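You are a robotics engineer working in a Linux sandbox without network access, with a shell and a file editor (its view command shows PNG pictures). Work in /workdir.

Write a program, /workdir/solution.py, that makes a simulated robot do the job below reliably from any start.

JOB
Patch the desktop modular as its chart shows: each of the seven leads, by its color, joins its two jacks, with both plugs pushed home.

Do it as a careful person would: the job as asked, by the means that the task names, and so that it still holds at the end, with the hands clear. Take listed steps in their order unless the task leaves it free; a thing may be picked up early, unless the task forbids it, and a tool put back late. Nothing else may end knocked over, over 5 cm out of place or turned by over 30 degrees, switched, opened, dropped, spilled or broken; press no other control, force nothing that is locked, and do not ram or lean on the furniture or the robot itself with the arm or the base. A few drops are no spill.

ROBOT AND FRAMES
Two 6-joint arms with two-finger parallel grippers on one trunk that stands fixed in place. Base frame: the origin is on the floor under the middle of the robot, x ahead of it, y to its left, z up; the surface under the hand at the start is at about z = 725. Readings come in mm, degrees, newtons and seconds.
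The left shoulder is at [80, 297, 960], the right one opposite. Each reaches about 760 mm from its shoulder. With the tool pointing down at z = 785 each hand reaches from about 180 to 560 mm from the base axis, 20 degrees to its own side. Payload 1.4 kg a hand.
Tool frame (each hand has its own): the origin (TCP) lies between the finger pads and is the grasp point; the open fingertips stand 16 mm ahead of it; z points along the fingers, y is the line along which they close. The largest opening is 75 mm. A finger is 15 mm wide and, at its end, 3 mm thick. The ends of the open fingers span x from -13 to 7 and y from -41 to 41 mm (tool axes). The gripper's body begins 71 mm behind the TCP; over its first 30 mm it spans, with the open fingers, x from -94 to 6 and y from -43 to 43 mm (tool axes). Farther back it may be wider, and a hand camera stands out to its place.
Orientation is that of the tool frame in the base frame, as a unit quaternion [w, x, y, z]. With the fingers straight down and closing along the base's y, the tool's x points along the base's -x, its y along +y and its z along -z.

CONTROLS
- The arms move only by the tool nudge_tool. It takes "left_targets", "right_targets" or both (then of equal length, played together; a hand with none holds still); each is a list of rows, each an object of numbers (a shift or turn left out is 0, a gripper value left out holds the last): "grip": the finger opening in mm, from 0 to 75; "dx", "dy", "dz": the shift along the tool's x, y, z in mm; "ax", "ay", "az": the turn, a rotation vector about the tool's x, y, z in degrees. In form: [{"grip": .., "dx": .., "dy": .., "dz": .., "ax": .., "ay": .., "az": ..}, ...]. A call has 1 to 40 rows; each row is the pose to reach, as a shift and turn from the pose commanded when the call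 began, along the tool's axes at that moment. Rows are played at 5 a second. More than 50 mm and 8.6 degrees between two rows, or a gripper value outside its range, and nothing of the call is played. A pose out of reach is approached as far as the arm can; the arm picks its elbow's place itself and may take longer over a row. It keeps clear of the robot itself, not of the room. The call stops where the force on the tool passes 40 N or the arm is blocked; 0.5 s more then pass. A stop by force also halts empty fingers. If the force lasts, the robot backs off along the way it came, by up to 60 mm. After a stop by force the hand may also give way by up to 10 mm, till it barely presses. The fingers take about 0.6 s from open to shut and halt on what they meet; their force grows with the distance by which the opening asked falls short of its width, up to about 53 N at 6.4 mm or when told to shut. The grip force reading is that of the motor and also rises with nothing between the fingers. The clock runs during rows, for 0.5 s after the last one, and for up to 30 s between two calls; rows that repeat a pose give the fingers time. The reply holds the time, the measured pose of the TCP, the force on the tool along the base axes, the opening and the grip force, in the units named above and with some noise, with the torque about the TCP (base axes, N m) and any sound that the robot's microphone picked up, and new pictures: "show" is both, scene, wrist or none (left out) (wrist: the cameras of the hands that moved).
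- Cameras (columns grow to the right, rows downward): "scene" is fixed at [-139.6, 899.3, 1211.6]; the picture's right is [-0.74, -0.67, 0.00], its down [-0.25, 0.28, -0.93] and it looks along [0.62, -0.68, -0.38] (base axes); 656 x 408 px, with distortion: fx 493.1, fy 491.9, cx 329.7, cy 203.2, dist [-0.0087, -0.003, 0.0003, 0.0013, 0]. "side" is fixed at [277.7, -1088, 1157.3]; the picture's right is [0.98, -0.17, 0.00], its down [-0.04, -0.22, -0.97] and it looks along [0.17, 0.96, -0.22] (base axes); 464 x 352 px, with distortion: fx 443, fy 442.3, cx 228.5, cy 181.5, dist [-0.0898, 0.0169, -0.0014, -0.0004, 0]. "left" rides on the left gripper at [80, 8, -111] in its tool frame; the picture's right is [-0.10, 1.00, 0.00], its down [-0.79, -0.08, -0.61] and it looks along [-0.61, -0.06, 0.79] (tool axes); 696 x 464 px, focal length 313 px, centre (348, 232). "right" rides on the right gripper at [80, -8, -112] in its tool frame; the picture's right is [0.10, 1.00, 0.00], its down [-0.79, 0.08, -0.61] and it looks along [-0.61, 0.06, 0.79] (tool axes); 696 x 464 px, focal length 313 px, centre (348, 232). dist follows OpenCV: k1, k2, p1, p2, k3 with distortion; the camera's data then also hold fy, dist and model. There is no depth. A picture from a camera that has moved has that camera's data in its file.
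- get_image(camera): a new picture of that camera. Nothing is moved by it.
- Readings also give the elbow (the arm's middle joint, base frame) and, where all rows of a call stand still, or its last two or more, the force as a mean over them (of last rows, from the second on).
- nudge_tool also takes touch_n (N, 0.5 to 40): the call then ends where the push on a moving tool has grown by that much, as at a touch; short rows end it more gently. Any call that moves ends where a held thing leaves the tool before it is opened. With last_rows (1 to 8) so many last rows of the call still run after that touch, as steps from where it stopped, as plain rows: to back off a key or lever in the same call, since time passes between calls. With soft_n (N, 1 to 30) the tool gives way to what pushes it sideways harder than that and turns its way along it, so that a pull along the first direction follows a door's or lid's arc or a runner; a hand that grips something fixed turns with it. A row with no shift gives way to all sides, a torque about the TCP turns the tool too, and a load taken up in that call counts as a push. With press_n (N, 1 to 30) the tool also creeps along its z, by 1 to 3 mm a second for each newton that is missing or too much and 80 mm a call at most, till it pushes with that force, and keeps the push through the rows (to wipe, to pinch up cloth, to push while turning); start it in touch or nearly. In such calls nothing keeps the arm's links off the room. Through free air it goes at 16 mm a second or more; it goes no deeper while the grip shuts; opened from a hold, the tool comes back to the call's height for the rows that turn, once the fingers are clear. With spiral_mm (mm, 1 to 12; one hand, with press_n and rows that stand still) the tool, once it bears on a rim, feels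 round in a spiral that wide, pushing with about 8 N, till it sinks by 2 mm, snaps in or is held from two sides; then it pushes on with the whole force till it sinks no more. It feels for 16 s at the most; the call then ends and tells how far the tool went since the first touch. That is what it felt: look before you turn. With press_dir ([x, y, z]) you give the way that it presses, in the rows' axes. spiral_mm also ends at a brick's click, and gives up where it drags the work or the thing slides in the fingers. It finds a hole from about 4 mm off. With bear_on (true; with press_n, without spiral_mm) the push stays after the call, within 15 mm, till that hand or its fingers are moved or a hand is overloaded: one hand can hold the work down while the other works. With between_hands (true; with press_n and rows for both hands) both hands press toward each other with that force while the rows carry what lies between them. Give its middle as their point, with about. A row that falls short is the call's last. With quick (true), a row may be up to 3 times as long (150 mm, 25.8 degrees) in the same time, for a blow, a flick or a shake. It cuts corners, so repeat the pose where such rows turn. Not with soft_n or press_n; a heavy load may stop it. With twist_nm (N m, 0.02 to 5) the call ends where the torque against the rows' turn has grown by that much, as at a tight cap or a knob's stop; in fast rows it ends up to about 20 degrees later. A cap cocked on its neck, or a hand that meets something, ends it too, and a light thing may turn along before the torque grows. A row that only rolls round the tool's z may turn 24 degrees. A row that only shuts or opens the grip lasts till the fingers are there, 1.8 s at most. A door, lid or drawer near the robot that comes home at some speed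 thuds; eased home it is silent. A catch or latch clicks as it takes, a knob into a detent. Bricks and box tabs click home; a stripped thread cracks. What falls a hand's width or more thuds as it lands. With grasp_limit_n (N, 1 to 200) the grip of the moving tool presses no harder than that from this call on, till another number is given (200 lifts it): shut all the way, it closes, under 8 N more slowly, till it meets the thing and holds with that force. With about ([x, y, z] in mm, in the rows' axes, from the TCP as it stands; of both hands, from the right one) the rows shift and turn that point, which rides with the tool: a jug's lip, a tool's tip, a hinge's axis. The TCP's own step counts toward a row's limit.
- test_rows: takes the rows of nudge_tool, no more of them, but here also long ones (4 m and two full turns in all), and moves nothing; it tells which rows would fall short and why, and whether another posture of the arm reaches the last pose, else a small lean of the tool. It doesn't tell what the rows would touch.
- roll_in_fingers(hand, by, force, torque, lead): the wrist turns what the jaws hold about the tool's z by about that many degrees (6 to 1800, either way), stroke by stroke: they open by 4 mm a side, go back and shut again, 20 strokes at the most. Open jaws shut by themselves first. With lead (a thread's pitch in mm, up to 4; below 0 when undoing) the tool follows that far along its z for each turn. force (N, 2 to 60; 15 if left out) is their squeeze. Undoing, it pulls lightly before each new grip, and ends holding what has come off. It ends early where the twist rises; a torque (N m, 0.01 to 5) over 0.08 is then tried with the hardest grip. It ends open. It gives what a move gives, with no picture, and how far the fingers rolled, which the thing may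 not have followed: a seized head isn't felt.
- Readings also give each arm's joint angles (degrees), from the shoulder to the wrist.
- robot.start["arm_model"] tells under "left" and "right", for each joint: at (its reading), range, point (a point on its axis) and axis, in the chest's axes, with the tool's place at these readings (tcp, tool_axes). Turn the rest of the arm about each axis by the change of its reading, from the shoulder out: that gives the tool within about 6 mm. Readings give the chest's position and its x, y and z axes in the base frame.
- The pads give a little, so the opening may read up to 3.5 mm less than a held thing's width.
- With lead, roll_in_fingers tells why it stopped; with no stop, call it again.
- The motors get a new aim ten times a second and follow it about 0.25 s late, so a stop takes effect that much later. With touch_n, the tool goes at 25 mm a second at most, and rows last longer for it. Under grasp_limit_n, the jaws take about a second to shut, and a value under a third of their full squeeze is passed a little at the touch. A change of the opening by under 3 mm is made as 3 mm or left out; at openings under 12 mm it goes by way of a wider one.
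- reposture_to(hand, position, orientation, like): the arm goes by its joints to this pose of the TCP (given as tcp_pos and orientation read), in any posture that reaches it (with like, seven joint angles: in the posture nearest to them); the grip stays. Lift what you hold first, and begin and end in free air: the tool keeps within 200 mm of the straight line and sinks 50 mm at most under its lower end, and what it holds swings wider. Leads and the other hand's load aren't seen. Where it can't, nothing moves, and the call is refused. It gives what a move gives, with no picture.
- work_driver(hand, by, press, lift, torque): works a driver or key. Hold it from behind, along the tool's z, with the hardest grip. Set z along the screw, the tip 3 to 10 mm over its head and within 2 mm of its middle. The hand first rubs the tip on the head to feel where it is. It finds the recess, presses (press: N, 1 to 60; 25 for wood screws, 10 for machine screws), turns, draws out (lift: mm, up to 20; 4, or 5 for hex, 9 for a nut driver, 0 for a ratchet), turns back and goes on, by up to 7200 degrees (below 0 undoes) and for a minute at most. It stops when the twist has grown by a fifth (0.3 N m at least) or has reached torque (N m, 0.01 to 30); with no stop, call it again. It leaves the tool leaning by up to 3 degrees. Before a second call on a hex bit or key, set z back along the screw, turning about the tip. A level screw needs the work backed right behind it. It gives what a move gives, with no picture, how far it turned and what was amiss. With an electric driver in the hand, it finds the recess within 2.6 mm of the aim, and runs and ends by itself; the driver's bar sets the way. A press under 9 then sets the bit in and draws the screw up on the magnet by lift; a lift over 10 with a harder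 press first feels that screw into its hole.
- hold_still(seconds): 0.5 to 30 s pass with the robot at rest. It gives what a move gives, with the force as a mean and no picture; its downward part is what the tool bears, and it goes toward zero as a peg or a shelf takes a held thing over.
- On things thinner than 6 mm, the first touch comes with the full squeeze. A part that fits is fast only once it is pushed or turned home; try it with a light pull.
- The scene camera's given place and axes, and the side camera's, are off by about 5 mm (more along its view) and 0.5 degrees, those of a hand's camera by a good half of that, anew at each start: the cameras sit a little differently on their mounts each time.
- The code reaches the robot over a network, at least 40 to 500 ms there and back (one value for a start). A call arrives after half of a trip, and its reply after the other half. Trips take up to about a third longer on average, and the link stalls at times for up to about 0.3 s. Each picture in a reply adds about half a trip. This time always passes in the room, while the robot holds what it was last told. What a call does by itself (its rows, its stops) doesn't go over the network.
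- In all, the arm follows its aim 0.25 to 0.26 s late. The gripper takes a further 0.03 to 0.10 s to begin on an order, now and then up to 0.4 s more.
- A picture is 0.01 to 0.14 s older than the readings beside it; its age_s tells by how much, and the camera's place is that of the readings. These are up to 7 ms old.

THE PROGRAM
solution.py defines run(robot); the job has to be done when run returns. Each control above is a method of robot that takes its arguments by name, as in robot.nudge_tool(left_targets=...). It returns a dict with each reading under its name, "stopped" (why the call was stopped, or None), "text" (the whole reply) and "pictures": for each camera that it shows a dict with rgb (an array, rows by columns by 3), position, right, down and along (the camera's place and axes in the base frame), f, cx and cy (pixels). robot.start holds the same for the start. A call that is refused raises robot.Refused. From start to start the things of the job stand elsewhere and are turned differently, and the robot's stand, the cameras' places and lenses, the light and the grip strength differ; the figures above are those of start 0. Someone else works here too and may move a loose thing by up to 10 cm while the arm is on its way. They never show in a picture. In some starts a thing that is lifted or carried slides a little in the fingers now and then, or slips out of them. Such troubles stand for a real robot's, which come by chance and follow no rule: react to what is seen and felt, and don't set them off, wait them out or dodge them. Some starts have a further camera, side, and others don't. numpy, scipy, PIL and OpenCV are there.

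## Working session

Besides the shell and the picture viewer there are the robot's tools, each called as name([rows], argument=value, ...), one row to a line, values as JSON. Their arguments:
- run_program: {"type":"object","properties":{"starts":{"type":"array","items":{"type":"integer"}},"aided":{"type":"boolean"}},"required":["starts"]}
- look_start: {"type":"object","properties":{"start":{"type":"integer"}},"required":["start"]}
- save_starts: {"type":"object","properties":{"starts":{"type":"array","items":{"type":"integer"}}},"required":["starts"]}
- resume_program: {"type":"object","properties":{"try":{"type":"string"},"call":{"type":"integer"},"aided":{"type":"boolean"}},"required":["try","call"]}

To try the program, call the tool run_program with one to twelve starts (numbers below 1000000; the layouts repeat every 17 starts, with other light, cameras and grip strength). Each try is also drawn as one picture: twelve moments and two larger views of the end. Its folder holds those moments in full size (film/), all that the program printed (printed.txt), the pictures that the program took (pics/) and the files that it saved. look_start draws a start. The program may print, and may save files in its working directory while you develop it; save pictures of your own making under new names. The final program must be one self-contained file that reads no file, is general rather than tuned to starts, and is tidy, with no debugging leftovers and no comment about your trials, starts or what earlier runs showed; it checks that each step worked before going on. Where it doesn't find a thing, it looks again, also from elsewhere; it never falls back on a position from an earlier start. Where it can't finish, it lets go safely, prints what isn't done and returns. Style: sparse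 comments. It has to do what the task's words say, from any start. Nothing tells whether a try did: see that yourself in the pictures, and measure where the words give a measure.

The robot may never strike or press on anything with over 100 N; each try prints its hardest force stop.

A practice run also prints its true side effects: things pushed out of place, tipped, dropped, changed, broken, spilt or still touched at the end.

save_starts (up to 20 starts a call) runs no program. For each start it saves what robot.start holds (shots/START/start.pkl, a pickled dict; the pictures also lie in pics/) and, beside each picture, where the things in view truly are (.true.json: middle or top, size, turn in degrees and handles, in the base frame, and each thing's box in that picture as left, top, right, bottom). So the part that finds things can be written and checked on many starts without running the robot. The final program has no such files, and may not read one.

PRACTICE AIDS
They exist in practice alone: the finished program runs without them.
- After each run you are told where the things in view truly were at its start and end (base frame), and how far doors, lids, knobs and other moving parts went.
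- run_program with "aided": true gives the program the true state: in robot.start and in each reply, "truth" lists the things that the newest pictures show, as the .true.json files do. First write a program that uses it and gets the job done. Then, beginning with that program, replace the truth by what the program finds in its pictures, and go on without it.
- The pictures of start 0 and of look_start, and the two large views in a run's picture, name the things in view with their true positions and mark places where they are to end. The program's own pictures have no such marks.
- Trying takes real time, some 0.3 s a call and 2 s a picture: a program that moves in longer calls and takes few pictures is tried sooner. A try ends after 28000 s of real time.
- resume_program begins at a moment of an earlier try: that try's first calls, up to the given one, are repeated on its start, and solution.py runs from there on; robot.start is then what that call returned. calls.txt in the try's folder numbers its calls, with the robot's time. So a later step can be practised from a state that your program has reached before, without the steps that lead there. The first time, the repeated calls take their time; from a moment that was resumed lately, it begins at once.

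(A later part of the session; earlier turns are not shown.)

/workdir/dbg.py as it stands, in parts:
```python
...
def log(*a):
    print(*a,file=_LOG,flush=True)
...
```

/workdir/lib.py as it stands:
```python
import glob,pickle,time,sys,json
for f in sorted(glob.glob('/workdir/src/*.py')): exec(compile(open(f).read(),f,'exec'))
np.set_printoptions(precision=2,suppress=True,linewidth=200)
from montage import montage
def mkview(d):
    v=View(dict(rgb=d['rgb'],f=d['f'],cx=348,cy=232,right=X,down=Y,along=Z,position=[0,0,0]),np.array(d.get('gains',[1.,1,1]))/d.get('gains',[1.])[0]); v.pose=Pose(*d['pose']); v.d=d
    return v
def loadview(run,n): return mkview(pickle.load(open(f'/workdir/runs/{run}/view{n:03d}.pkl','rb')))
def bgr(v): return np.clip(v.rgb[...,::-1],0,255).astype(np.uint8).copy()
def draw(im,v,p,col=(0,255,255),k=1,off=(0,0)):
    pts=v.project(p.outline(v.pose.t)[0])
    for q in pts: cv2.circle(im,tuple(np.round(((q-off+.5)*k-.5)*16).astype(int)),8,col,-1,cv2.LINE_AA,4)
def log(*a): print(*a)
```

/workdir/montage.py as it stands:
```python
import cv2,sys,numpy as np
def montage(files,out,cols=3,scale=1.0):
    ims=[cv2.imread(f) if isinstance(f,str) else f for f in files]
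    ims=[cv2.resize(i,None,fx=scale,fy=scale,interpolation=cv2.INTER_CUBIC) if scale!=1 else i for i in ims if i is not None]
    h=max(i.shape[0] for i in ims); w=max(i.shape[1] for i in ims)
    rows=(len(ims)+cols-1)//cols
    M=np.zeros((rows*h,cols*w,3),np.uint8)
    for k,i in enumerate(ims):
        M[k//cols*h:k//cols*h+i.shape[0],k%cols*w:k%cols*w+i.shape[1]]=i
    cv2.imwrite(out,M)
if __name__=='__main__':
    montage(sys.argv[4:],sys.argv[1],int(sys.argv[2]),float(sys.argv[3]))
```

run_program(starts=[101,102,103,104,105,106])

```text
start 101: the program ran to its end; ended at 1323 s after 1067 calls; force stops 0; side effects: none; picture: runs/013_start101/film.png
truly, at the start (base frame, mm): red synth lead middle [281.0, 467.0, 740.0]; red synth plug middle [405.0, 488.0, 744.0], turned -89.0 degrees; red synth plug middle [405.0, 450.0, 744.0], turned -89.0 degrees; orange synth lead middle [285.0, 245.0, 740.0]; orange synth plug middle [408.0, 265.0, 744.0], turned -89.0 degrees; orange synth plug middle [409.0, 229.0, 744.0], turned -89.0 degrees; yellow synth lead middle [268.0, -294.0, 740.0]; yellow synth plug middle [392.0, -273.0, 744.0], turned -89.0 degrees; yellow synth plug middle [392.0, -310.0, 744.0], turned -89.0 degrees; green synth lead middle [283.0, 319.0, 740.0]; green synth plug middle [407.0, 339.0, 744.0], turned -89.0 degrees; green synth plug middle [408.0, 303.0, 744.0], turned -89.0 degrees; blue synth lead middle [282.0, 393.0, 740.0]; blue synth plug middle [406.0, 414.0, 744.0], turned -89.0 degrees; blue synth plug middle [407.0, 376.0, 744.0], turned -89.0 degrees; purple synth lead middle [266.0, -146.0, 740.0]
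truly, at the end (base frame, mm): red synth lead middle [281.0, 467.0, 740.0]; red synth plug middle [405.0, 488.0, 744.0], turned -89.0 degrees; red synth plug middle [405.0, 450.0, 744.0], turned -89.0 degrees; orange synth lead middle [392.0, 135.0, 739.0]; orange synth plug middle [517.0, 238.0, 759.0], turned -95.0 degrees; orange synth plug middle [476.0, 3.0, 758.0], turned -99.0 degrees; yellow synth lead middle [331.0, 64.0, 738.0]; yellow synth plug middle [489.0, 48.0, 759.0], turned -94.0 degrees; yellow synth plug middle [385.0, 32.0, 743.0], turned -66.0 degrees; green synth lead middle [389.0, 143.0, 755.0]; green synth plug middle [510.0, 160.0, 801.0], turned -95.0 degrees; green synth plug middle [505.0, 95.0, 759.0], turned -95.0 degrees; blue synth lead middle [282.0, 393.0, 740.0]; blue synth plug middle [406.0, 414.0, 744.0], turned -89.0 degrees; blue synth plug middle [407.0, 376.0, 744.0], turned -89.0 degrees; purple synth lead middle [377.0, -25.0, 752.0]
8 6 {'orange': 1, 'green': 1, 'white': 3, 'yellow': 2}

start 102: the program ran to its end; ended at 1735 s after 1382 calls; force stops 1, the hardest at 40 N; side effects: none; picture: runs/013_start102/film.png
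truly, at the start (base frame, mm): red synth lead middle [333.0, 568.0, 740.0]; red synth plug middle [457.0, 582.0, 744.0], turned -92.0 degrees; red synth plug middle [456.0, 545.0, 744.0], turned -92.0 degrees; orange synth lead middle [326.0, 346.0, 740.0]; orange synth plug middle [450.0, 360.0, 744.0], turned -92.0 degrees; orange synth plug middle [449.0, 324.0, 744.0], turned -92.0 degrees; yellow synth lead middle [338.0, -194.0, 740.0]; yellow synth plug middle [462.0, -176.0, 744.0], turned -90.0 degrees; yellow synth plug middle [462.0, -213.0, 744.0], turned -90.0 degrees; green synth lead middle [328.0, 420.0, 740.0]; green synth plug middle [452.0, 434.0, 744.0], turned -92.0 degrees; green synth plug middle [451.0, 397.0, 744.0], turned -92.0 degrees; blue synth lead middle [330.0, 493.0, 740.0]; blue synth plug middle [455.0, 508.0, 744.0], turned -92.0 degrees; blue synth plug middle [453.0, 471.0, 744.0], turned -92.0 degrees; purple synth lead middle [338.0, -46.0, 740.0]
truly, at the end (base frame, mm): red synth lead middle [433.0, 322.0, 774.0]; red synth plug middle [547.0, 277.0, 759.0], turned -85.0 degrees; red synth plug middle [537.0, 391.0, 801.0], turned -84.0 degrees; orange synth lead middle [444.0, 244.0, 742.0]; orange synth plug middle [539.0, 373.0, 759.0], turned -84.0 degrees; orange synth plug middle [561.0, 134.0, 759.0], turned -85.0 degrees; yellow synth lead middle [451.0, 254.0, 754.0]; yellow synth plug middle [556.0, 182.0, 759.0], turned -85.0 degrees; yellow synth plug middle [541.0, 343.0, 801.0], turned -84.0 degrees; green synth lead middle [431.0, 269.0, 752.0]; green synth plug middle [546.0, 295.0, 801.0], turned -85.0 degrees; green synth plug middle [552.0, 229.0, 759.0], turned -85.0 degrees; blue synth lead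 middle [443.0, 168.0, 764.0]; blue synth plug middle [544.0, 87.0, 758.0], turned 78.0 degrees; blue synth plug middle [550.0, 247.0, 801.0], turned -84.0 degrees; purple synth lead middle [446.0, 92.0, 755.0]
14 12 {'white': 1, 'blue': 5, None: 1}

start 103: the program ran to its end; ended at 2042 s after 1294 calls; force stops 0; side effects: none; picture: runs/013_start103/film.png
truly, at the start (base frame, mm): red synth lead middle [269.0, 583.0, 740.0]; red synth plug middle [393.0, 602.0, 744.0], turned -90.0 degrees; red synth plug middle [393.0, 565.0, 744.0], turned -90.0 degrees; orange synth lead middle [268.0, 361.0, 740.0]; orange synth plug middle [392.0, 380.0, 744.0], turned -90.0 degrees; orange synth plug middle [392.0, 343.0, 744.0], turned -90.0 degrees; yellow synth lead middle [288.0, -194.0, 740.0]; yellow synth plug middle [412.0, -176.0, 744.0], turned -90.0 degrees; yellow synth plug middle [412.0, -212.0, 744.0], turned -90.0 degrees; green synth lead middle [268.0, 435.0, 740.0]; green synth plug middle [392.0, 454.0, 744.0], turned -90.0 degrees; green synth plug middle [392.0, 417.0, 744.0], turned -90.0 degrees; blue synth lead middle [269.0, 509.0, 740.0]; blue synth plug middle [393.0, 528.0, 744.0], turned -90.0 degrees; blue synth plug middle [393.0, 491.0, 744.0], turned -90.0 degrees; purple synth lead middle [288.0, -46.0, 740.0]
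truly, at the end (base frame, mm): red synth lead middle [417.0, 356.0, 761.0]; red synth plug middle [513.0, 280.0, 759.0], turned -98.0 degrees; red synth plug middle [530.0, 393.0, 801.0], turned -98.0 degrees; orange synth lead middle [359.0, 157.0, 735.0]; orange synth plug middle [492.0, 138.0, 759.0], turned -98.0 degrees; orange synth plug middle [462.0, 134.0, 732.0], turned -83.0 degrees; yellow synth lead middle [288.0, -194.0, 740.0]; yellow synth plug middle [412.0, -176.0, 744.0], turned -90.0 degrees; yellow synth plug middle [412.0, -212.0, 744.0], turned -90.0 degrees; green synth lead middle [344.0, 303.0, 738.0]; green synth plug middle [398.0, 451.0, 744.0], turned -28.0 degrees; green synth plug middle [485.0, 236.0, 756.0], turned -97.0 degrees; blue synth lead middle [396.0, 187.0, 770.0]; blue synth plug middle [485.0, 90.0, 759.0], turned -99.0 degrees; blue synth plug middle [509.0, 250.0, 801.0], turned -98.0 degrees; purple synth lead middle [372.0, 122.0, 752.0]
10 9 {'orange': 3, 'green': 3, 'yellow': 1}

start 104: the program ran to its end; ended at 2400 s after 1513 calls; force stops 1, the hardest at 40 N; side effects: none; picture: runs/013_start104/film.png
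truly, at the start (base frame, mm): red synth lead middle [328.0, 579.0, 740.0]; red synth plug middle [452.0, 592.0, 744.0], turned -93.0 degrees; red synth plug middle [450.0, 555.0, 744.0], turned -93.0 degrees; orange synth lead middle [317.0, 357.0, 740.0]; orange synth plug middle [442.0, 370.0, 744.0], turned -93.0 degrees; orange synth plug middle [440.0, 333.0, 744.0], turned -93.0 degrees; yellow synth lead middle [325.0, -188.0, 740.0]; yellow synth plug middle [448.0, -164.0, 744.0], turned -87.0 degrees; yellow synth plug middle [449.0, -201.0, 744.0], turned -87.0 degrees; green synth lead middle [320.0, 431.0, 740.0]; green synth plug middle [445.0, 444.0, 744.0], turned -93.0 degrees; green synth plug middle [443.0, 407.0, 744.0], turned -93.0 degrees; blue synth lead middle [324.0, 505.0, 740.0]; blue synth plug middle [449.0, 518.0, 744.0], turned -93.0 degrees; blue synth plug middle [447.0, 481.0, 744.0], turned -93.0 degrees; purple synth lead middle [318.0, -41.0, 740.0]
truly, at the end (base frame, mm): red synth lead middle [420.0, 263.0, 774.0]; red synth plug middle [535.0, 220.0, 759.0], turned -84.0 degrees; red synth plug middle [523.0, 334.0, 801.0], turned -83.0 degrees; orange synth lead middle [441.0, 183.0, 752.0]; orange synth plug middle [551.0, 77.0, 759.0], turned -84.0 degrees; orange synth plug middle [525.0, 316.0, 759.0], turned -83.0 degrees; yellow synth lead middle [437.0, 201.0, 756.0]; yellow synth plug middle [546.0, 125.0, 759.0], turned -84.0 degrees; yellow synth plug middle [528.0, 286.0, 801.0], turned -83.0 degrees; green synth lead middle [420.0, 210.0, 750.0]; green synth plug middle [533.0, 238.0, 801.0], turned -84.0 degrees; green synth plug middle [541.0, 173.0, 759.0], turned -84.0 degrees; blue synth lead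 middle [431.0, 109.0, 764.0]; blue synth plug middle [493.0, -23.0, 734.0], turned 131.0 degrees; blue synth plug middle [539.0, 191.0, 801.0], turned -83.0 degrees; purple synth lead middle [456.0, 36.0, 760.0]
13 12 {'white': 1, 'blue': 5, None: 1}

start 105: the program ran to its end; ended at 1414 s after 1076 calls; force stops 4, the hardest at 40 N; side effects: none; picture: runs/013_start105/film.png
truly, at the start (base frame, mm): red synth lead middle [270.0, 649.0, 740.0]; red synth plug middle [393.0, 673.0, 744.0], turned -87.0 degrees; red synth plug middle [395.0, 636.0, 744.0], turned -87.0 degrees; orange synth lead middle [281.0, 427.0, 740.0]; orange synth plug middle [404.0, 452.0, 744.0], turned -87.0 degrees; orange synth plug middle [406.0, 415.0, 744.0], turned -87.0 degrees; yellow synth lead middle [281.0, -85.0, 740.0]; yellow synth plug middle [405.0, -62.0, 744.0], turned -88.0 degrees; yellow synth plug middle [406.0, -99.0, 744.0], turned -88.0 degrees; green synth lead middle [277.0, 501.0, 740.0]; green synth plug middle [400.0, 525.0, 744.0], turned -87.0 degrees; green synth plug middle [402.0, 489.0, 744.0], turned -87.0 degrees; blue synth lead middle [274.0, 575.0, 740.0]; blue synth plug middle [397.0, 600.0, 744.0], turned -87.0 degrees; blue synth plug middle [398.0, 563.0, 744.0], turned -87.0 degrees; purple synth lead middle [276.0, 63.0, 740.0]
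truly, at the end (base frame, mm): red synth lead middle [376.0, 402.0, 770.0]; red synth plug middle [488.0, 353.0, 759.0], turned -89.0 degrees; red synth plug middle [484.0, 467.0, 801.0], turned -88.0 degrees; orange synth lead middle [383.0, 327.0, 742.0]; orange synth plug middle [485.0, 449.0, 759.0], turned -88.0 degrees; orange synth plug middle [492.0, 210.0, 759.0], turned -89.0 degrees; yellow synth lead middle [389.0, 335.0, 756.0]; yellow synth plug middle [491.0, 257.0, 759.0], turned -88.0 degrees; yellow synth plug middle [486.0, 419.0, 801.0], turned -88.0 degrees; green synth lead middle [370.0, 347.0, 753.0]; green synth plug middle [487.0, 371.0, 801.0], turned -88.0 degrees; green synth plug middle [489.0, 305.0, 759.0], turned -88.0 degrees; blue synth lead middle [386.0, 238.0, 765.0]; blue synth plug middle [494.0, 161.0, 759.0], turned -81.0 degrees; blue synth plug middle [489.0, 323.0, 801.0], turned -88.0 degrees; purple synth lead middle [375.0, 175.0, 755.0]
13 13 {'white': 7}

start 106: the program ran to its end; ended at 1701 s after 1358 calls; force stops 0; side effects: none; picture: runs/013_start106/film.png
truly, at the start (base frame, mm): red synth lead middle [281.0, 563.0, 740.0]; red synth plug middle [405.0, 577.0, 744.0], turned -92.0 degrees; red synth plug middle [403.0, 540.0, 744.0], turned -92.0 degrees; orange synth lead middle [271.0, 341.0, 740.0]; orange synth plug middle [396.0, 355.0, 744.0], turned -92.0 degrees; orange synth plug middle [395.0, 318.0, 744.0], turned -92.0 degrees; yellow synth lead middle [282.0, -196.0, 740.0]; yellow synth plug middle [406.0, -179.0, 744.0], turned -91.0 degrees; yellow synth plug middle [405.0, -216.0, 744.0], turned -91.0 degrees; green synth lead middle [274.0, 415.0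, 740.0]; green synth plug middle [399.0, 429.0, 744.0], turned -92.0 degrees; green synth plug middle [397.0, 392.0, 744.0], turned -92.0 degrees; blue synth lead middle [278.0, 489.0, 740.0]; blue synth plug middle [402.0, 503.0, 744.0], turned -92.0 degrees; blue synth plug middle [400.0, 466.0, 744.0], turned -92.0 degrees; purple synth lead middle [284.0, -48.0, 740.0]
truly, at the end (base frame, mm): red synth lead middle [412.0, 324.0, 770.0]; red synth plug middle [519.0, 266.0, 759.0], turned -93.0 degrees; red synth plug middle [525.0, 380.0, 801.0], turned -93.0 degrees; orange synth lead middle [413.0, 247.0, 742.0]; orange synth plug middle [524.0, 362.0, 759.0], turned -92.0 degrees; orange synth plug middle [512.0, 122.0, 759.0], turned -93.0 degrees; yellow synth lead middle [421.0, 257.0, 759.0]; yellow synth plug middle [515.0, 170.0, 759.0], turned -93.0 degrees; yellow synth plug middle [522.0, 332.0, 801.0], turned -93.0 degrees; green synth lead middle [407.0, 274.0, 760.0]; green synth plug middle [517.0, 218.0, 759.0], turned -93.0 degrees; green synth plug middle [520.0, 284.0, 801.0], turned -93.0 degrees; blue synth lead middle [423.0, 168.0, 760.0]; blue synth plug middle [510.0, 74.0, 759.0], turned -93.0 degrees; blue synth plug middle [518.0, 236.0, 801.0], turned -93.0 degrees; purple synth lead middle [394.0, 98.0, 753.0]
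14 14 {'green': 1, 'white': 2, 'yellow': 1, None: 1}
```

```bash
cd /workdir; cat > sm.py <<'E'
import sys,re,glob
# compact per-plug summary of a run's logs
for f in sorted(glob.glob(f'/workdir/runs/{sys.argv[1]}*/log.txt')):
    print('==',f.split('/')[-2]); line=''
    for l in open(f):
        w=l.split()
        if not w: continue
        if l.startswith('PATCH'):
            if line: print(line)
            m=re.search(r'\[ *(\S+) +(\S+) +(\S+?) *\] (\S+) \[(.*)\] roll (\S+)',l)
            line=f'{w[1]} {w[2]} j{w[3]} {w[4][0]} ({float(m[1]):.0f},{float(m[2]):.0f},{float(m[3]):.0f} {m[4]}°)'+(f' r{m[6]}' if m[6]!='0' else '')+':'
        elif l.startswith(' hover'): line+=f' h{w[1]}'
        elif l.startswith('  closed'): line+=f' w{w[1]}'
        elif l.startswith('  ENTER'): line+=' in' if w[1]=='True' else ' x'
        elif l.startswith('  HOME'): line+=' SNAP'+w[3][:-2] if w[1]=='True' else ' p'
        elif l.startswith('  regrasp'): line+=' R' if 9<float(w[1])<16 else f' R!{w[1]}'
        elif l.startswith(' GAP') and 'REV' not in line:
            g=-float(re.search(r'\[ *(\S+)',l)[1]); q={x[0]:float(x[1:]) for x in w[-7:-1]}
            line+=f' g{g:.1f}' if q['b']>.5 and q['f']+q['r']+q['c']>1.6 else f' g?{w[1]}'
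        elif l.startswith('  local') and w[1]=='False': line+=' NOPANEL'
        elif l.startswith(' place'): line+=' RELAY'
        elif l.startswith('TROUBLE') or l.startswith('GAVE'): line+=' !! '+l.strip()[8:90]
        elif l.startswith('   !!') and 'stopped' in l: line+=' STOP('+('force' if 'force on' in l else 'blocked' if 'blocked' in l else l[l.index('stopped'):][:90])+')'
        elif l.startswith('   !!') and 'snap' not in l: line+=' '+l[l.rindex('['):].strip()
        elif l.startswith('REVIEW'): print(line[:900]); line=l.strip()
        elif l.startswith(('Trace','  File')): print(l.strip())
    print(line[:900])
E
python3 sm.py 013 | cut -c1-420
```

```text
== 013_start101
79 orange j14 l (-108,168,-37 1°): h19 w12.5 x in p g24.1 R p g?24 g24.0 R p g?26 g24.9 R p g24.1 R p g23.0 !! a orange plug does not go home
258 orange j9 l (-114,209,-36 57°): h31 w12.5 in p g13.6 R STOP(blocked) p g4.8 R SNAP7 g0.9
352 purple j5 r (-97,-190,-42 2°): h38 w12.5 in p g12.1 R SNAP20 g-0.2
421 purple j16 r (-91,-235,-44 -51°): h44 w12.5 in p g11.5 R SNAP17 g0.1
502 green j12 l (-114,242,-42 1°): h50 w12.2 x x x in p g?56 g24.0 R p g24.2 R p g16.9 R SNAP17 g0.3
679 green j2 l (-118,281,-37 58°): h62 w12.2 in p g?65 g?66 g?67 g?68 !! the green plug has come out of its jack
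737 green j2 l (-32,119,-53 4°): h70 w12.5 x in p g22.2 R STOP(blocked) p g3.3 R SNAP12 g0.7
852 white j6 r (-92,-266,-37 1°): h78 w12.5 x in p g12.6 R SNAP17 g0.1
849 white j17 l (-105,-283,-41 125°): RELAY !! the white plug is not where it was seen
849 white j17 l (-105,-285,-39 124°): RELAY !! the white plug is not where it was seen
993 white j17 r (-86,-309,-37 -55°): h93 w12.5 x x x x x x x x !! the white plug did not go into its jack
1209 yellow j13 r (-85,-339,-38 2°) r-12: h104 w12.5 in p !! the right arm cannot reach its goal
849 yellow j1 l (-96,-336,-37 -76°): RELAY h110 w12.2
1302 yellow j1 l (-119,-29,-39 28°): h119 w0.0 !! the fingers missed the yellow plug !! the fingers missed the yellow plug
== 013_start102
75 orange j14 l (-96,143,-36 -1°): h19 w12.4 in p g13.5 R SNAP20 g0.6
144 orange j9 l (-90,186,-35 61°): h25 w12.4 in p g11.7 R SNAP17 g0.6
212 purple j5 l (-115,-209,-39 2°): h31 w12.4 in p g12.7 R SNAP17 g-0.2
288 purple j16 r (-116,-253,-45 -47°): h37 w12.4 in p g13.7 R p g11.5 R SNAP25 g0.6
389 green j12 l (-85,216,-40 -1°): h44 w12.4 in p g22.7 R p g14.0 R SNAP17 g0.3
484 green j2 l (-78,256,-38 53°): h51 w12.4 in p g12.1 R SNAP15 g0.5
554 white j6 l (-123,-285,-38 2°): h57 w12.4 in p g14.2 R SNAP20 g0.9
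639 white j17 r (-126,-324,-39 -54°): h63 w12.4 x in p g?67 g21.6 R p g23.0 R p g23.0 R p g23.6 R p g23.4 !! a white plug does not go home
636 yellow j13 l (-129,-359,-37 1°) r-12: RELAY h76 w12.4
636 yellow j13 l (-178,-260,-38 6°) r-12: h79 w12.4 in p g13.3 R SNAP17 g0.8
926 yellow j1 l (-148,-334,-39 -82°): h85 w12.4 in p g12.1 R SNAP15 g0.7
1003 red j0 l (-67,365,-37 -1°): h91 w12.4 in p g12.7 R SNAP17 g0.1
1068 red j11 l (-61,405,-36 44°) r24: h97 w12.4 in p g14.5 R p g10.6 R SNAP17 g0.4
1172 blue j3 l (-75,290,-40 -1°): h104 w12.4 in p g13.8 R SNAP17 g0.6
1242 blue j15 l (-70,330,-41 61°) r24: h110 w12.4 in p g?113 g?114 g?115 g?116 R p g?117 g?118 g?119 g?120 R p g?121 g?122 g?123 g?124 R p g?125 g?126 g?127 g?128 R p g26.6 !! a blue plug does not go home g1.0 g0.7 g1.4 g?130 g?130 g0.9 g0.6 g0.6 g0.8 g0.8 g?131 g0.8 g0.8 g0.8 g1.0 g0.4 g0.1 g0.4 g0.6 g0.2 g0.4 g?133 g0.7
REVIEW {14: [1.0, 1.0], 9: [0.4], 5: [0.6, 0.9], 16: [0.7], 12: [0.6, 0.8], 2: [0.8, 0.6], 6: [1.4, 0.8], 17: [], 13: [0.8, 1.0], 1: [0.2], 0: [0.4], 11: [0.4], 3: [0.1, 0.7], 15: []} R p !! the blue plug has come out of its jack
1490 blue j15 l (-31,-120,-55 -6°) r24: h142 STOP(force) w17.0 !! the fingers missed the blue plug
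1511 blue j15 l (-34,-125,-51 -21°) r24: h144 w0.0 !! the fingers missed the blue plug
1532 blue j15 l (-39,-127,-50 -25°) r24: h146 w0.0 !! the fingers missed the blue plug
1554 blue j15 l (-40,-133,-51 -28°) r24: h148 w12.4 in p g?151 g?152 g?153 g?154 R p g?155 g?156 g?157 g?158 R p g?159 g?160 g?161 g?162 R p g23.8 R p g23.1 !! a blue plug does not go home !! a blue plug does not go home
== 013_start103
90 orange j14 l (-132,131,-35 -2°): h18 w12.5 in p g?21 g?22 g?23 g?24 R STOP(stopped in row 2 (left hand): the held thing left the tool; the commanded pose is now the ) p g?25 g?26 g?27 g?28 !! the orange plug has come out of its jack
200 orange j14 l (-138,173,-34 46°): h30 w12.5 in p g13.6 R SNAP20 g1.0 R p g1.0
325 orange j9 l (-68,-67,-34 180°): !! no arm reaches the orange plug
335 orange j9 l (-66,-67,-36 180°): !! no arm reaches the orange plug
344 green j12 l (-143,203,-38 -2°): h41 w12.5 in p g?44 g?45 g?46 g?47 R p g?48 g?49 g?50 g?51 R p g?52 g?53 g?54 g?55 R!0.0 g?56 g?57 g?58 g?59 !! the green plug has come out of its jack
532 purple j5 l (-53,-233,-35 -2°): h61 w12.1 in p g13.2 R SNAP17 g0.9
630 purple j16 l (-50,-273,-46 -59°): h67 w12.5 in p g16.8 R SNAP25 g0.4
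737 green j12 l (-35,39,-49 -18°): h73 w12.5 x x x x x in p g?81 g?82 g?83 g?84 R p g?85 g?86 g24.9 R p g?88 g?89 g24.9 R p g24.7 R p g24.7 !! a green plug does not go home
1050 green j2 l (-20,32,-31 -12°): !! the green plug is not where it was seen
1063 blue j3 l (-155,278,-37 -2°): h96 w12.5 in p g14.0 R SNAP22 g0.6
1156 blue j15 l (-162,318,-32 67°): h102 w12.5 x in p g12.8 R p g8.5 R p g5.5 R p g3.1 R SNAP17 g0.5
1389 white j6 r (-52,-306,-31 -1°): h112 w12.1 in p g11.8 R SNAP20 g0.5
1491 white j17 r (-42,-350,-33 -60°): h118 w12.5 x in p g13.5 R SNAP20 g0.4
1619 red j0 l (-168,350,-35 -2°): h125 w12.1 x x in p g13.3 R SNAP20 g0.3
1762 red j11 l (-174,392,-30 60°) r-12: h133 w12.5 x x x x x in p g13.7 R SNAP20 g0.7 !! the left arm cannot reach its goal !! the left arm cannot reach its goal
== 013_start104
90 purple j5 r (-121,-140,-36 2°): h19 w12.3 in p g13.3 R SNAP20 g0.3
182 purple j16 r (-118,-185,-43 -45°): h25 w12.5 x in p g11.7 R SNAP20 g0.0
306 orange j9 l (-86,210,-36 -4°): h32 w12.5 x in p g12.1 R STOP(blocked) p g2.8 R SNAP12 g1.7 R p g0.6
487 orange j14 l (-76,250,-35 12°) r24: h41 w12.5 in p g14.3 R SNAP25 g0.2
595 white j6 r (-127,-213,-36 2°): h47 w12.5 in p g8.8 R SNAP12 g0.8
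592 white j17 l (-144,-233,-39 133°): RELAY h55 h56 w12.7
744 white j17 r (-207,-246,-33 -57°): h59 w12.5 in p g21.0 R p g24.6 R p g?64 g21.6 R p g?66 g21.9 R p g23.2 !! a white plug does not go home
967 green j12 l (-72,283,-40 -4°): h70 w12.3 x in p g13.2 R SNAP20 g0.5
1087 green j2 l (-65,321,-36 64°): h77 w12.5 in p g11.1 R SNAP15 g0.1
1183 yellow j13 l (-132,-288,-36 1°) r-12: RELAY h85 w12.5
1183 yellow j13 l (-179,-183,-35 11°) r-12: h88 w12.2 in p g12.1 R SNAP17 g0.6
1325 yellow j1 l (-140,-319,-33 -70°): h94 w10.4 in STOP(stopped in row 1 (left hand): the held thing left the tool; the commanded pose is now the ) p g15.6 R SNAP17 g0.3
1426 red j0 l (-51,429,-35 -4°): h100 w12.3 in p g11.4 R SNAP15 g0.1
1516 red j11 l (-44,469,-34 54°) r24: h106 w12.3 x in p g12.7 R SNAP25 g0.6
1643 blue j3 l (-61,356,-40 -4°): h113 w12.3 in p g11.3 R SNAP10 g0.0
1729 blue j15 l (-68,370,-35 75°) r24: h119 w12.5 x x x x x in p g28.6 R p g?128 g?129 g?130 g?131 R p g28.3 R p g?133 g?134 g?135 g?136 R p g?137 g?138 g?139 g28.1 !! a blue plug does not go home g0.4 g0.2 g1.1 g?141 g?141 g0.8 g0.7 g0.9 g0.9 g1.0 g?142 g1.1 g0.7 g0.8 g0.8 g0.3 g0.2 g1.1 g0.5 g-0.4 g0.6 g?144 g0.8
REVIEW {5: [0.7, 1.1], 16: [0.4], 9: [1.1], 14: [0.2, 0.7], 6: [1.1, 0.9], 17: [], 12: [0.9, 0.7], 2: [0.8, 0.5], 13: [1.0, 0.8], 1: [-0.4], 0: [0.6], 11: [0.3], 3: [0.2, 0.8], 15: []} R!0.0 R!4.8 !! the blue plug has come out of its jack
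2176 blue j15 r (-37,-127,-56 -13°) r24: h159 STOP(force) w13.2 in p g?162 g?163 g?164 g?165 !! the blue plug has come out of its jack
2266 blue j15 r (-40,-120,-52 -21°) r24: h167 w0.0 !! the fingers missed the blue plug
2294 blue j15 r (-61,-147,-52 -55°) r24: h169 w12.5 in p g?172 g?173 g?174 g?175 !! the blue plug has come out of its jack
2371 blue j15 r (-37,-115,-50 -20°) r24: h177 w0.0 !! the fingers missed the blue plug !! the fingers missed the blue plug
== 013_start105
75 orange j14 l (-82,151,-36 4°): h18 w12.4 in p g13.5 R SNAP20 g0.8
152 orange j9 l (-82,194,-36 53°): h24 w12.5 in p g13.8 R SNAP17 g0.4
224 purple j5 l (-98,-179,-40 3°): h30 w12.4 in p g13.5 R SNAP17 g0.2
295 purple j16 l (-96,-222,-39 -41°): h36 w12.5 in p g11.5 R SNAP20 g-0.0
373 green j12 l (-82,226,-39 3°): h42 w12.4 x in STOP(blocked) p g14.9 R SNAP17 g0.6
467 green j2 l (-81,266,-39 52°): h49 w12.5 in p g13.2 R SNAP15 g0.3
540 white j6 l (-100,-254,-34 3°): h55 w12.4 in p g14.3 R SNAP17 g1.1 R p g1.3 R p g1.2 R p g0.7
73 white j17 r (-118,-272,-35 133°): h64 h65 w12.5 in p g?68 g?69 g25.0 R p g?71 g?72 g?73 g?74 R p g?75 g?76 g?77 g?78 !! the white plug has come out of its jack
845 white j17 r (-31,-217,-46 -28°): h80 w0.0 !! the fingers missed the white plug !! the right arm cannot reach its goal
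703 yellow j13 l (-102,-329,-33 4°) r-12: h82 w12.2 in p g11.4 R SNAP10 g0.3
955 yellow j1 l (-111,-334,-33 -77°): h88 w12.5 in p g13.9 R SNAP15 g0.9
1038 red j0 l (-86,377,-35 4°): h94 w12.5 in p g13.0 R SNAP15 g0.0
1106 red j11 l (-86,418,-33 50°) r24: h100 w12.5 in p g23.4 R SNAP12 g0.3
1179 blue j3 l (-84,301,-37 4°): h106 w12.4 in p g13.3 R SNAP20 g0.9
1250 blue j15 l (-88,341,-32 68°) r24: h112 w12.5 in p g23.1 R SNAP20 g0.6
1334 white j17 l (-26,-220,-51 -24°): h118 STOP(force) w21.4 !! the fingers missed the white plug
1356 white j17 l (-29,-217,-47 -27°): h120 STOP(force) !! the left arm was stopped: stopped in row 4 (left hand): the force on the tool pass
1368 white j17 l (-30,-216,-46 -27°): h122 STOP(force) w1.1 !! the fingers missed the white plug
1391 white j17 l (-30,-217,-47 -28°): h124 STOP(force) w21.2 !! the fingers missed the white plug !! the fingers missed the white plug
== 013_start106
74 orange j14 l (-130,133,-35 -1°): h18 w12.4 in p g13.5 R SNAP20 g0.6
143 orange j9 l (-130,178,-35 58°): h24 w12.6 in p g13.7 R SNAP17 g0.8
217 green j12 l (-130,208,-40 0°): h30 w12.4 in p g?33 g?34 g25.0 R p g24.2 R p g?37 g?38 g?39 g?40 R p g?41 g?42 g?43 g?44 R p g?45 g?46 g?47 g?48 !! a green plug does not go home
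395 green j2 l (-27,39,-36 -14°): h50 w12.4 in p g11.3 R SNAP17 g0.6
468 purple j5 l (-97,-216,-37 1°): h56 w12.4 in p g14.1 R SNAP17 g1.9 R p g0.1
570 purple j16 l (-94,-261,-39 -57°): h63 w12.4 x in p g12.5 R p g11.4 R SNAP20 g0.2
690 white j6 l (-130,-293,-37 -179°): !! no arm reaches the white plug
690 white j6 l (-129,-294,-38 -180°): !! no arm reaches the white plug
703 white j6 r (-97,-292,-38 1°): h73 w12.4 in p g?76 g13.5 R SNAP22 g0.6
786 white j17 r (-97,-332,-37 -58°): h80 w12.6 in p g15.8 R SNAP22 g0.7
860 red j0 l (-133,356,-37 -1°): h86 w12.4 in p g14.0 R SNAP20 g0.1
935 red j11 l (-131,398,-35 49°) r24: h92 w12.4 x x in p g24.6 R p g11.4 R SNAP17 g0.3
1077 blue j3 l (-131,281,-38 -1°): h101 w12.4 in p g13.7 R SNAP17 g0.5
1147 blue j15 l (-131,322,-33 67°) r24: h107 w12.6 x in p g16.3 R p g10.6 R SNAP25 g0.1
1272 yellow j13 l (-96,-366,-38 1°) r-12: !! the yellow plug is not where it was seen
1293 yellow j13 l (-96,-366,-40 1°) r-12: RELAY h119 w12.4
1293 yellow j13 l (-117,-279,-38 3°) r-12: h122 w12.4 in p g12.8 R p g7.4 R SNAP17 g0.1
1435 yellow j1 l (-116,-324,-42 -81°): h129 w12.4 in p g13.1 R SNAP17 g1.2 R p g0.6 g0.5 g0.8 g1.3 g0.8 g0.1 g0.7 g?136 g0.2 g0.8 g?136 g0.8 g?137 g1.1 g0.9 g0.6 g0.2 g0.5 g0.4 g1.1 g0.2 g?138 g0.7 g0.2
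REVIEW {14: [0.5, 0.7], 9: [0.4], 12: [], 2: [1.1, 1.1], 5: [0.2, 0.9], 16: [0.8], 6: [1.3, 0.7], 17: [0.8], 0: [0.2], 11: [0.6], 3: [0.2, 0.7], 15: [0.1], 13: [0.8, 0.5], 1: [0.2]} R p !! the green plug has come out of its jack
1591 green j12 l (-128,249,-35 62°) r24: h147 w12.4 x in p g15.3 R SNAP20 g0.4 g0.7 g0.6 g0.8 g0.6 g0.3 g0.7 g0.3 g0.5 g?154 g0.8 g0.2 g1.1 g0.7 g0.5 g0.1 g0.6 g0.5 g0.3 g1.1 g0.0 g?156 g0.3 g0.6
REVIEW {14: [0.7, 0.7], 9: [0.4], 2: [1.1, 1.1], 5: [0.4, 0.7], 16: [0.6], 6: [0.8, 0.4], 17: [0.6], 0: [0.0], 11: [0.5], 3: [0.0, 0.3], 15: [0.3], 13: [0.8, 0.6], 1: [0.6], 12: [0.2, 0.5]}
```

```bash
cd /workdir && awk '/^PATCH 79/,/^PATCH 258/' runs/013_start101/log.txt | grep -v cand | cut -c1-170 | sed -n 1,75p; awk '/^PATCH 217/,/^PATCH 395/' runs/013_start106/log.txt | grep -v cand | cut -c1-170 | sed -n 1,32p
```

```text
PATCH 79 orange 14 left [-108.47  167.99  -37.29] 1 [18, -57] roll 0
 hover 19 orange [-108.67  165.97  -36.98] yaw 1.5 pitch -0.1 moved [-0.34 -2.    0.31]
  above [-0.26 -0.1  -5.28] [ 2.3  0.2 -2. ]
  down [ 4.3  -1.36  0.83] [ 0.7 -0.4  2.3]
  closed 12.5 [ 3.49 -1.44  0.67] [-0.6  0.3  2.3]
  held 20 12.5 pred [-3.65  0.   12.88] [-45.97  -0.    39.51] seen [-3.11 -0.16 13.76] [-45.5   -0.09  40.26] f0.6 r0.7 t0.8
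  held 21 12.5 pred [-3.65  0.   12.88] [-45.97  -0.    39.51] seen [-3.18 -0.1  14.01] [-45.75  -0.07  40.23] f0.8 r0.7 t0.8
  local True [-0.12  1.16  0.46]
   creep -10 [-10.62  -1.22   0.2 ] [-1.8 -0.6 -1.9]
   creep -7.5 [-8.03  0.99  0.5 ] [-4.9  2.9  0.9]
   creep -5 [-4.46 -0.98  0.67] [-4.4  4.   0.1]
   creep -2.5 [-1.05 -0.72 -0.17] [-3.3  3.6  0.9]
   creep 0 [-0.4  -1.19  0.33] [-2.1  0.4  0.8]
   press 3 0.0 [1.33 0.73 0.33] [-6.2  4.4  1.1]
   press 3 0.5 [2.2  0.73 2.99] [-2.  -0.5 -3.2]
   press 3 0.0 [1.39 0.88 0.91] [-5.   3.5 -0.6]
   press 5 0.0 [1.92 1.56 1.31] [-7.9  4.  -0.8]
   press 6 0.0 [2.26 1.87 1.51] [-7.4  3.3 -0.9]
  ENTER False [2.26 1.87 1.51]
  held 22 12.5 pred [-3.65  0.   12.88] [-45.97  -0.    39.51] seen [-3.13 -0.11 13.96] [-45.53  -0.1   40.46] f0.7 r0.7 t0.7
  local True [-0.18  1.07  0.31]
   creep -10 [-10.21  -0.8    0.53] [-3.9  3.4  0.6]
   creep -7.5 [-6.49 -0.34  2.77] [-3.8  3.2  1. ]
   creep -5 [-7.64  1.63 -1.81] [-5.2  3.1  1.4]
   creep -2.5 [-1.16 -2.05  0.52] [-5.1  3.3  1.8]
   creep 0 [0.44 0.38 0.08] [-5.1  2.5  0.9]
   press 3 0.0 [2.19 1.33 0.22] [-6.4  3.9 -0.1]
   press 3 0.5 [2.77 0.91 2.59] [-1.4  0.1 -3.9]
   press 3 0.0 [2.27 1.13 0.49] [-5.9  3.1 -0.2]
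   press 5 0.0 [2.92 1.67 0.68] [-6.7  5.  -1. ]
   press 6 0.0 [5.44 2.05 1.47] [-5.5  3.6 -1.1]
  ENTER True [5.44 2.05 1.47]
   home 5.0 [9.78 1.68 2.71] [-8.4  3.9  1.4] [-1.13  1.03 -2.05 -3.15  0.8  -1.05]
   home 5.0 [10.36  2.09  2.63] [-9.8  4.9  2.4] [-1.38  1.34 -2.35 -3.77  0.66 -0.9 ]
   home 7.5 [11.08  2.82  3.32] [-11.6   4.4   1.6] [-1.73  1.15 -2.9  -5.81  1.68 -0.79]
   home 10.0 [11.58  3.55  3.61] [-15.1   5.    2. ] [-2.1   0.91 -3.41 -7.97  2.72 -0.84]
   home 12.5 [12.62  4.03  3.88] [-15.1   5.1   0.8] [-2.39  0.66 -3.99 -9.83  3.87 -0.57]
   home 15.0 [13.63  4.61  4.26] [-18.5   5.2   1.2] [ -2.82   0.26  -4.12 -12.41   4.72  -0.67]
  HOME False 14 17.5 [9.69 1.19 2.38] [-3.   2.7  1.1]
  local True [0.96 1.23 0.07]
 GAP 23 orange 14 [-24.15   0.64  -0.46] b1.0 c0.9 p0.8 f1.0 r1.0 t0.6 False
  regrasp 12.5 [ 0.21  0.52 -0.22] [ 3.1 -1.9 -0.5]
   home 5.0 [ 7.38  2.83 -0.83] [-7.   4.3  2.5] [-1.11  1.12 -2.04 -2.44  0.43 -0.55]
   home 5.0 [ 7.58  2.84 -0.93] [-10.1   4.8   4.5] [-1.24  1.29 -2.43 -2.26  0.38 -0.54]
   home 7.5 [ 8.21  3.38 -0.49] [-12.7   4.5   4. ] [-1.67  1.07 -2.46 -4.36  0.86 -0.52]
   home 10.0 [ 8.45  3.85 -0.12] [-13.5   5.2   4.4] [-2.11  0.96 -2.9  -6.    1.46 -0.51]
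   home 12.5 [8.82 4.17 0.17] [-16.3   6.1   4.7] [-2.5   0.8  -3.34 -7.44  2.17 -0.45]
   home 15.0 [9.66 4.81 0.7 ] [-15.2   4.3   2.5] [-2.87  0.64 -3.73 -8.91  2.77 -0.58]
   home 17.5 [10.4   5.55  1.08] [-16.1   3.2   2.6] [ -3.26   0.53  -4.39 -10.1    3.42  -0.46]
   home 20.0 [11.02  6.35  1.08] [-19.    3.4   3. ] [ -3.67   0.34  -4.84 -11.62   3.97  -0.52]
   home 22.5 [11.96  6.9   1.86] [-22.2   5.3   4.4] [ -4.01   0.26  -5.28 -13.12   4.7   -0.42]
   home 25.0 [12.88  7.32  2.22] [-25.    5.2   3.5] [ -4.42   0.12  -5.51 -15.06   5.33  -0.55]
  HOME False 14 27.5 [ 8.04  1.41 -0.68] [-2.5  0.3  1.7]
  local True [1.14 1.2  0.05]
 GAP 24 orange 14 [-22.69   1.22  -0.16] b1.0 c0.6 p0.8 f0.0 r0.6 t0.7 False
  local True [1.41 0.87 1.07]
 GAP 25 orange 14 [-23.98   1.61  -1.  ] b1.0 c1.0 p0.6 f1.0 r0.9 t0.8 False
  regrasp 12.5 [-0.99  0.07 -0.46] [-3.3  3.1  2.1]
   home 5.0 [6.96 0.98 0.09] [-7.5  2.6  3.8] [-1.26  1.36 -2.06 -2.07  0.41 -0.6 ]
   home 5.0 [ 7.09  1.2  -0.14] [-8.8  3.6  3.3] [-1.3   1.49 -2.22 -2.23  0.47 -0.72]
   home 7.5 [ 7.63  1.79 -0.04] [-11.5   4.4   4.8] [-1.67  1.31 -2.53 -3.62  1.03 -0.62]
   home 10.0 [8.24 2.78 0.46] [-14.4   4.1   5.5] [-2.05  1.26 -2.95 -5.07  1.55 -0.65]
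   home 12.5 [8.68 3.37 0.47] [-15.8   4.7   5.2] [-2.48  1.12 -3.38 -6.41  2.08 -0.6 ]
   home 15.0 [9.44 3.98 0.76] [-18.8   5.8   6. ] [-2.88  0.95 -3.78 -7.64  2.57 -0.47]
   home 17.5 [9.86 4.75 1.06] [-19.6   5.    6.1] [-3.34  0.86 -4.2  -9.13  2.98 -0.68]
   home 20.0 [10.43  5.36  0.94] [-22.6   5.1   5.3] [ -3.65   0.75  -4.42 -10.89   3.77  -0.56]
   home 22.5 [10.87  6.02  1.16] [-24.2   5.4   6.5] [ -4.12   0.6   -4.71 -12.49   4.13  -0.64]
   home 25.0 [11.68  6.59  1.34] [-26.    5.    6.9] [ -4.39   0.53  -5.15 -13.79   5.    -0.56]
  HOME False 14 27.5 [ 7.36  0.91 -1.18] [-1.6 -0.6  3.1]
  local True [1.16 1.15 0.38]
 GAP 26 orange 14 [-18.81   1.76  -0.18] b0.8 c0.0 p0.6 f0.0 r0.6 t0.6 False
  local True [1.28 0.64 0.8 ]
 GAP 27 orange 14 [-24.92   2.58  -1.53] b1.0 c1.0 p0.9 f1.0 r0.9 t0.6 False
  regrasp 12.5 [ 1.2  -2.55  1.29] [ 2.  -1.5 -0.6]
   home 5.0 [ 5.89  1.11 -1.57] [-4.9  1.7  2.8] [-1.22  1.19 -2.31 -0.92  0.44 -0.51]
PATCH 217 green 12 left [-129.76  208.3   -39.82] 0 [22, -57] roll 0
 hover 30 green [-130.68  206.18  -36.3 ] yaw -0.9 pitch -3.4 moved [-0.95 -2.1   3.52]
  above [-0.05 -0.41 -5.52] [-3.4 -0.8  1.1]
  down [ 1.16 -0.57  0.05] [-0.7  0.7  2.8]
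  closed 12.4 [ 0.77 -0.98  0.36] [0.7 0.6 2.8]
  held 31 12.4 pred [-0.74  0.   11.51] [-42.65  -0.    38.78] seen [-0.21  0.02 12.19] [-42.79  -0.05  38.41] f0.2 r0.9 t0.2
  held 32 12.4 pred [-0.74  0.   11.51] [-42.65  -0.    38.78] seen [-0.26  0.07 12.53] [-43.49   0.02  37.66] f0.8 r1.0 t0.4
  local True [-0.94  1.88 -0.01]
   creep -10 [-6.62 -0.21  2.04] [-4.2  0.7  1.9]
   creep -7.5 [-10.03   0.08  -1.02] [-5.1  0.4  1.7]
   creep -5 [-5.31  0.28 -0.1 ] [-5.2  2.2  1.2]
   creep -2.5 [-4.2   0.13 -0.59] [-4.5  0.9  1.3]
   creep 0 [ 0.74 -1.06 -0.56] [-4.2  0.3  1.8]
   press 3 0.0 [ 1.25 -0.85 -0.26] [-5.6  2.   0.9]
   press 3 0.5 [ 2.15 -0.86  1.54] [-1.8  0.1 -5.2]
   press 3 0.5 [ 2.24 -0.81  1.74] [-0.8  0.6 -5.6]
   press 3 1.5 [ 2.45 -0.9   2.24] [-2.  -0.2 -5.3]
   press 3 2.5 [ 2.64 -0.74  2.64] [-1.9 -1.4 -7.6]
   press 3 0.0 [ 1.46 -0.33  0.45] [-4.6  1.   0. ]
   press 5 0.0 [ 2.36 -0.46  0.64] [-7.9  0.5 -0.4]
   press 6 0.0 [ 6.94 -0.02  2.48] [-6.1  1.  -1.8]
  ENTER True [ 6.94 -0.02  2.48]
   home 5.0 [ 9.15 -0.08  3.68] [-9.9  1.   3.4] [-0.56  1.37 -2.84 -3.99  0.02 -0.73]
   home 5.0 [ 9.37 -0.18  3.46] [-11.    0.6   3.7] [-0.56  1.54 -2.95 -4.41  0.11 -0.66]
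   home 7.5 [10.04 -0.05  4.16] [-11.9   0.7   3.2] [-0.72  1.13 -3.26 -7.37  0.16 -0.54]
   home 10.0 [10.43  0.26  4.36] [-13.9   1.    2.7] [-0.78  0.8  -3.98 -9.84  0.43 -0.5 ]
   home 12.5 [11.18  0.3   4.76] [-15.7   0.6   2.4] [ -0.9    0.45  -4.78 -12.01   0.6   -0.6 ]
   home 15.0 [12.24  0.54  5.07] [-17.4   1.1   1. ] [ -0.94   0.01  -5.2  -14.8    0.9   -0.56]
  HOME False 12 17.5 [ 8.73 -0.66  3.21] [-1.  -0.3  1.4]
  local True [-0.04  1.13 -0.64]
 GAP 33 green 12 [-24.19   0.45  -0.4 ] b1.0 c0.6 p0.8 f0.2 r0.6 t0.7 False
  local True [-0.08  0.68 -0.14]
```

```bash
cd /workdir && cat > sv.py <<'E'
# sv.py cols scale [x0 y0 w h] run:n ...  -> v/a.png
from lib import *
a=sys.argv[1:]; cols,k=int(a[0]),float(a[1]); a=a[2:]; box=None
if ':' not in a[0]: box=list(map(int,a[:4])); a=a[4:]
ims=[]
for spec in a:
    run,ns=spec.split(':')
    for n in ns.split(','):
        im=bgr(loadview(run.replace('_','_start'),int(n)))
        if box: im=im[box[1]:box[1]+box[3],box[0]:box[0]+box[2]]
        im=cv2.resize(im,None,fx=k,fy=k,interpolation=cv2.INTER_CUBIC); cv2.putText(im,f'{run}:{n}',(4,14),0,.5,(0,255,0)); ims.append(im)
while len(ims)%cols: ims.append(ims[0]*0)
cv2.imwrite('v/a.png',np.vstack([np.hstack(ims[i:i+cols]) for i in range(0,len(ims),cols)]))
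E
python3 sv.py 4 1.6 230 60 240 260 013_101:22,23,25,29 013_106:32,33,34,35
```

```text
(no output)
```

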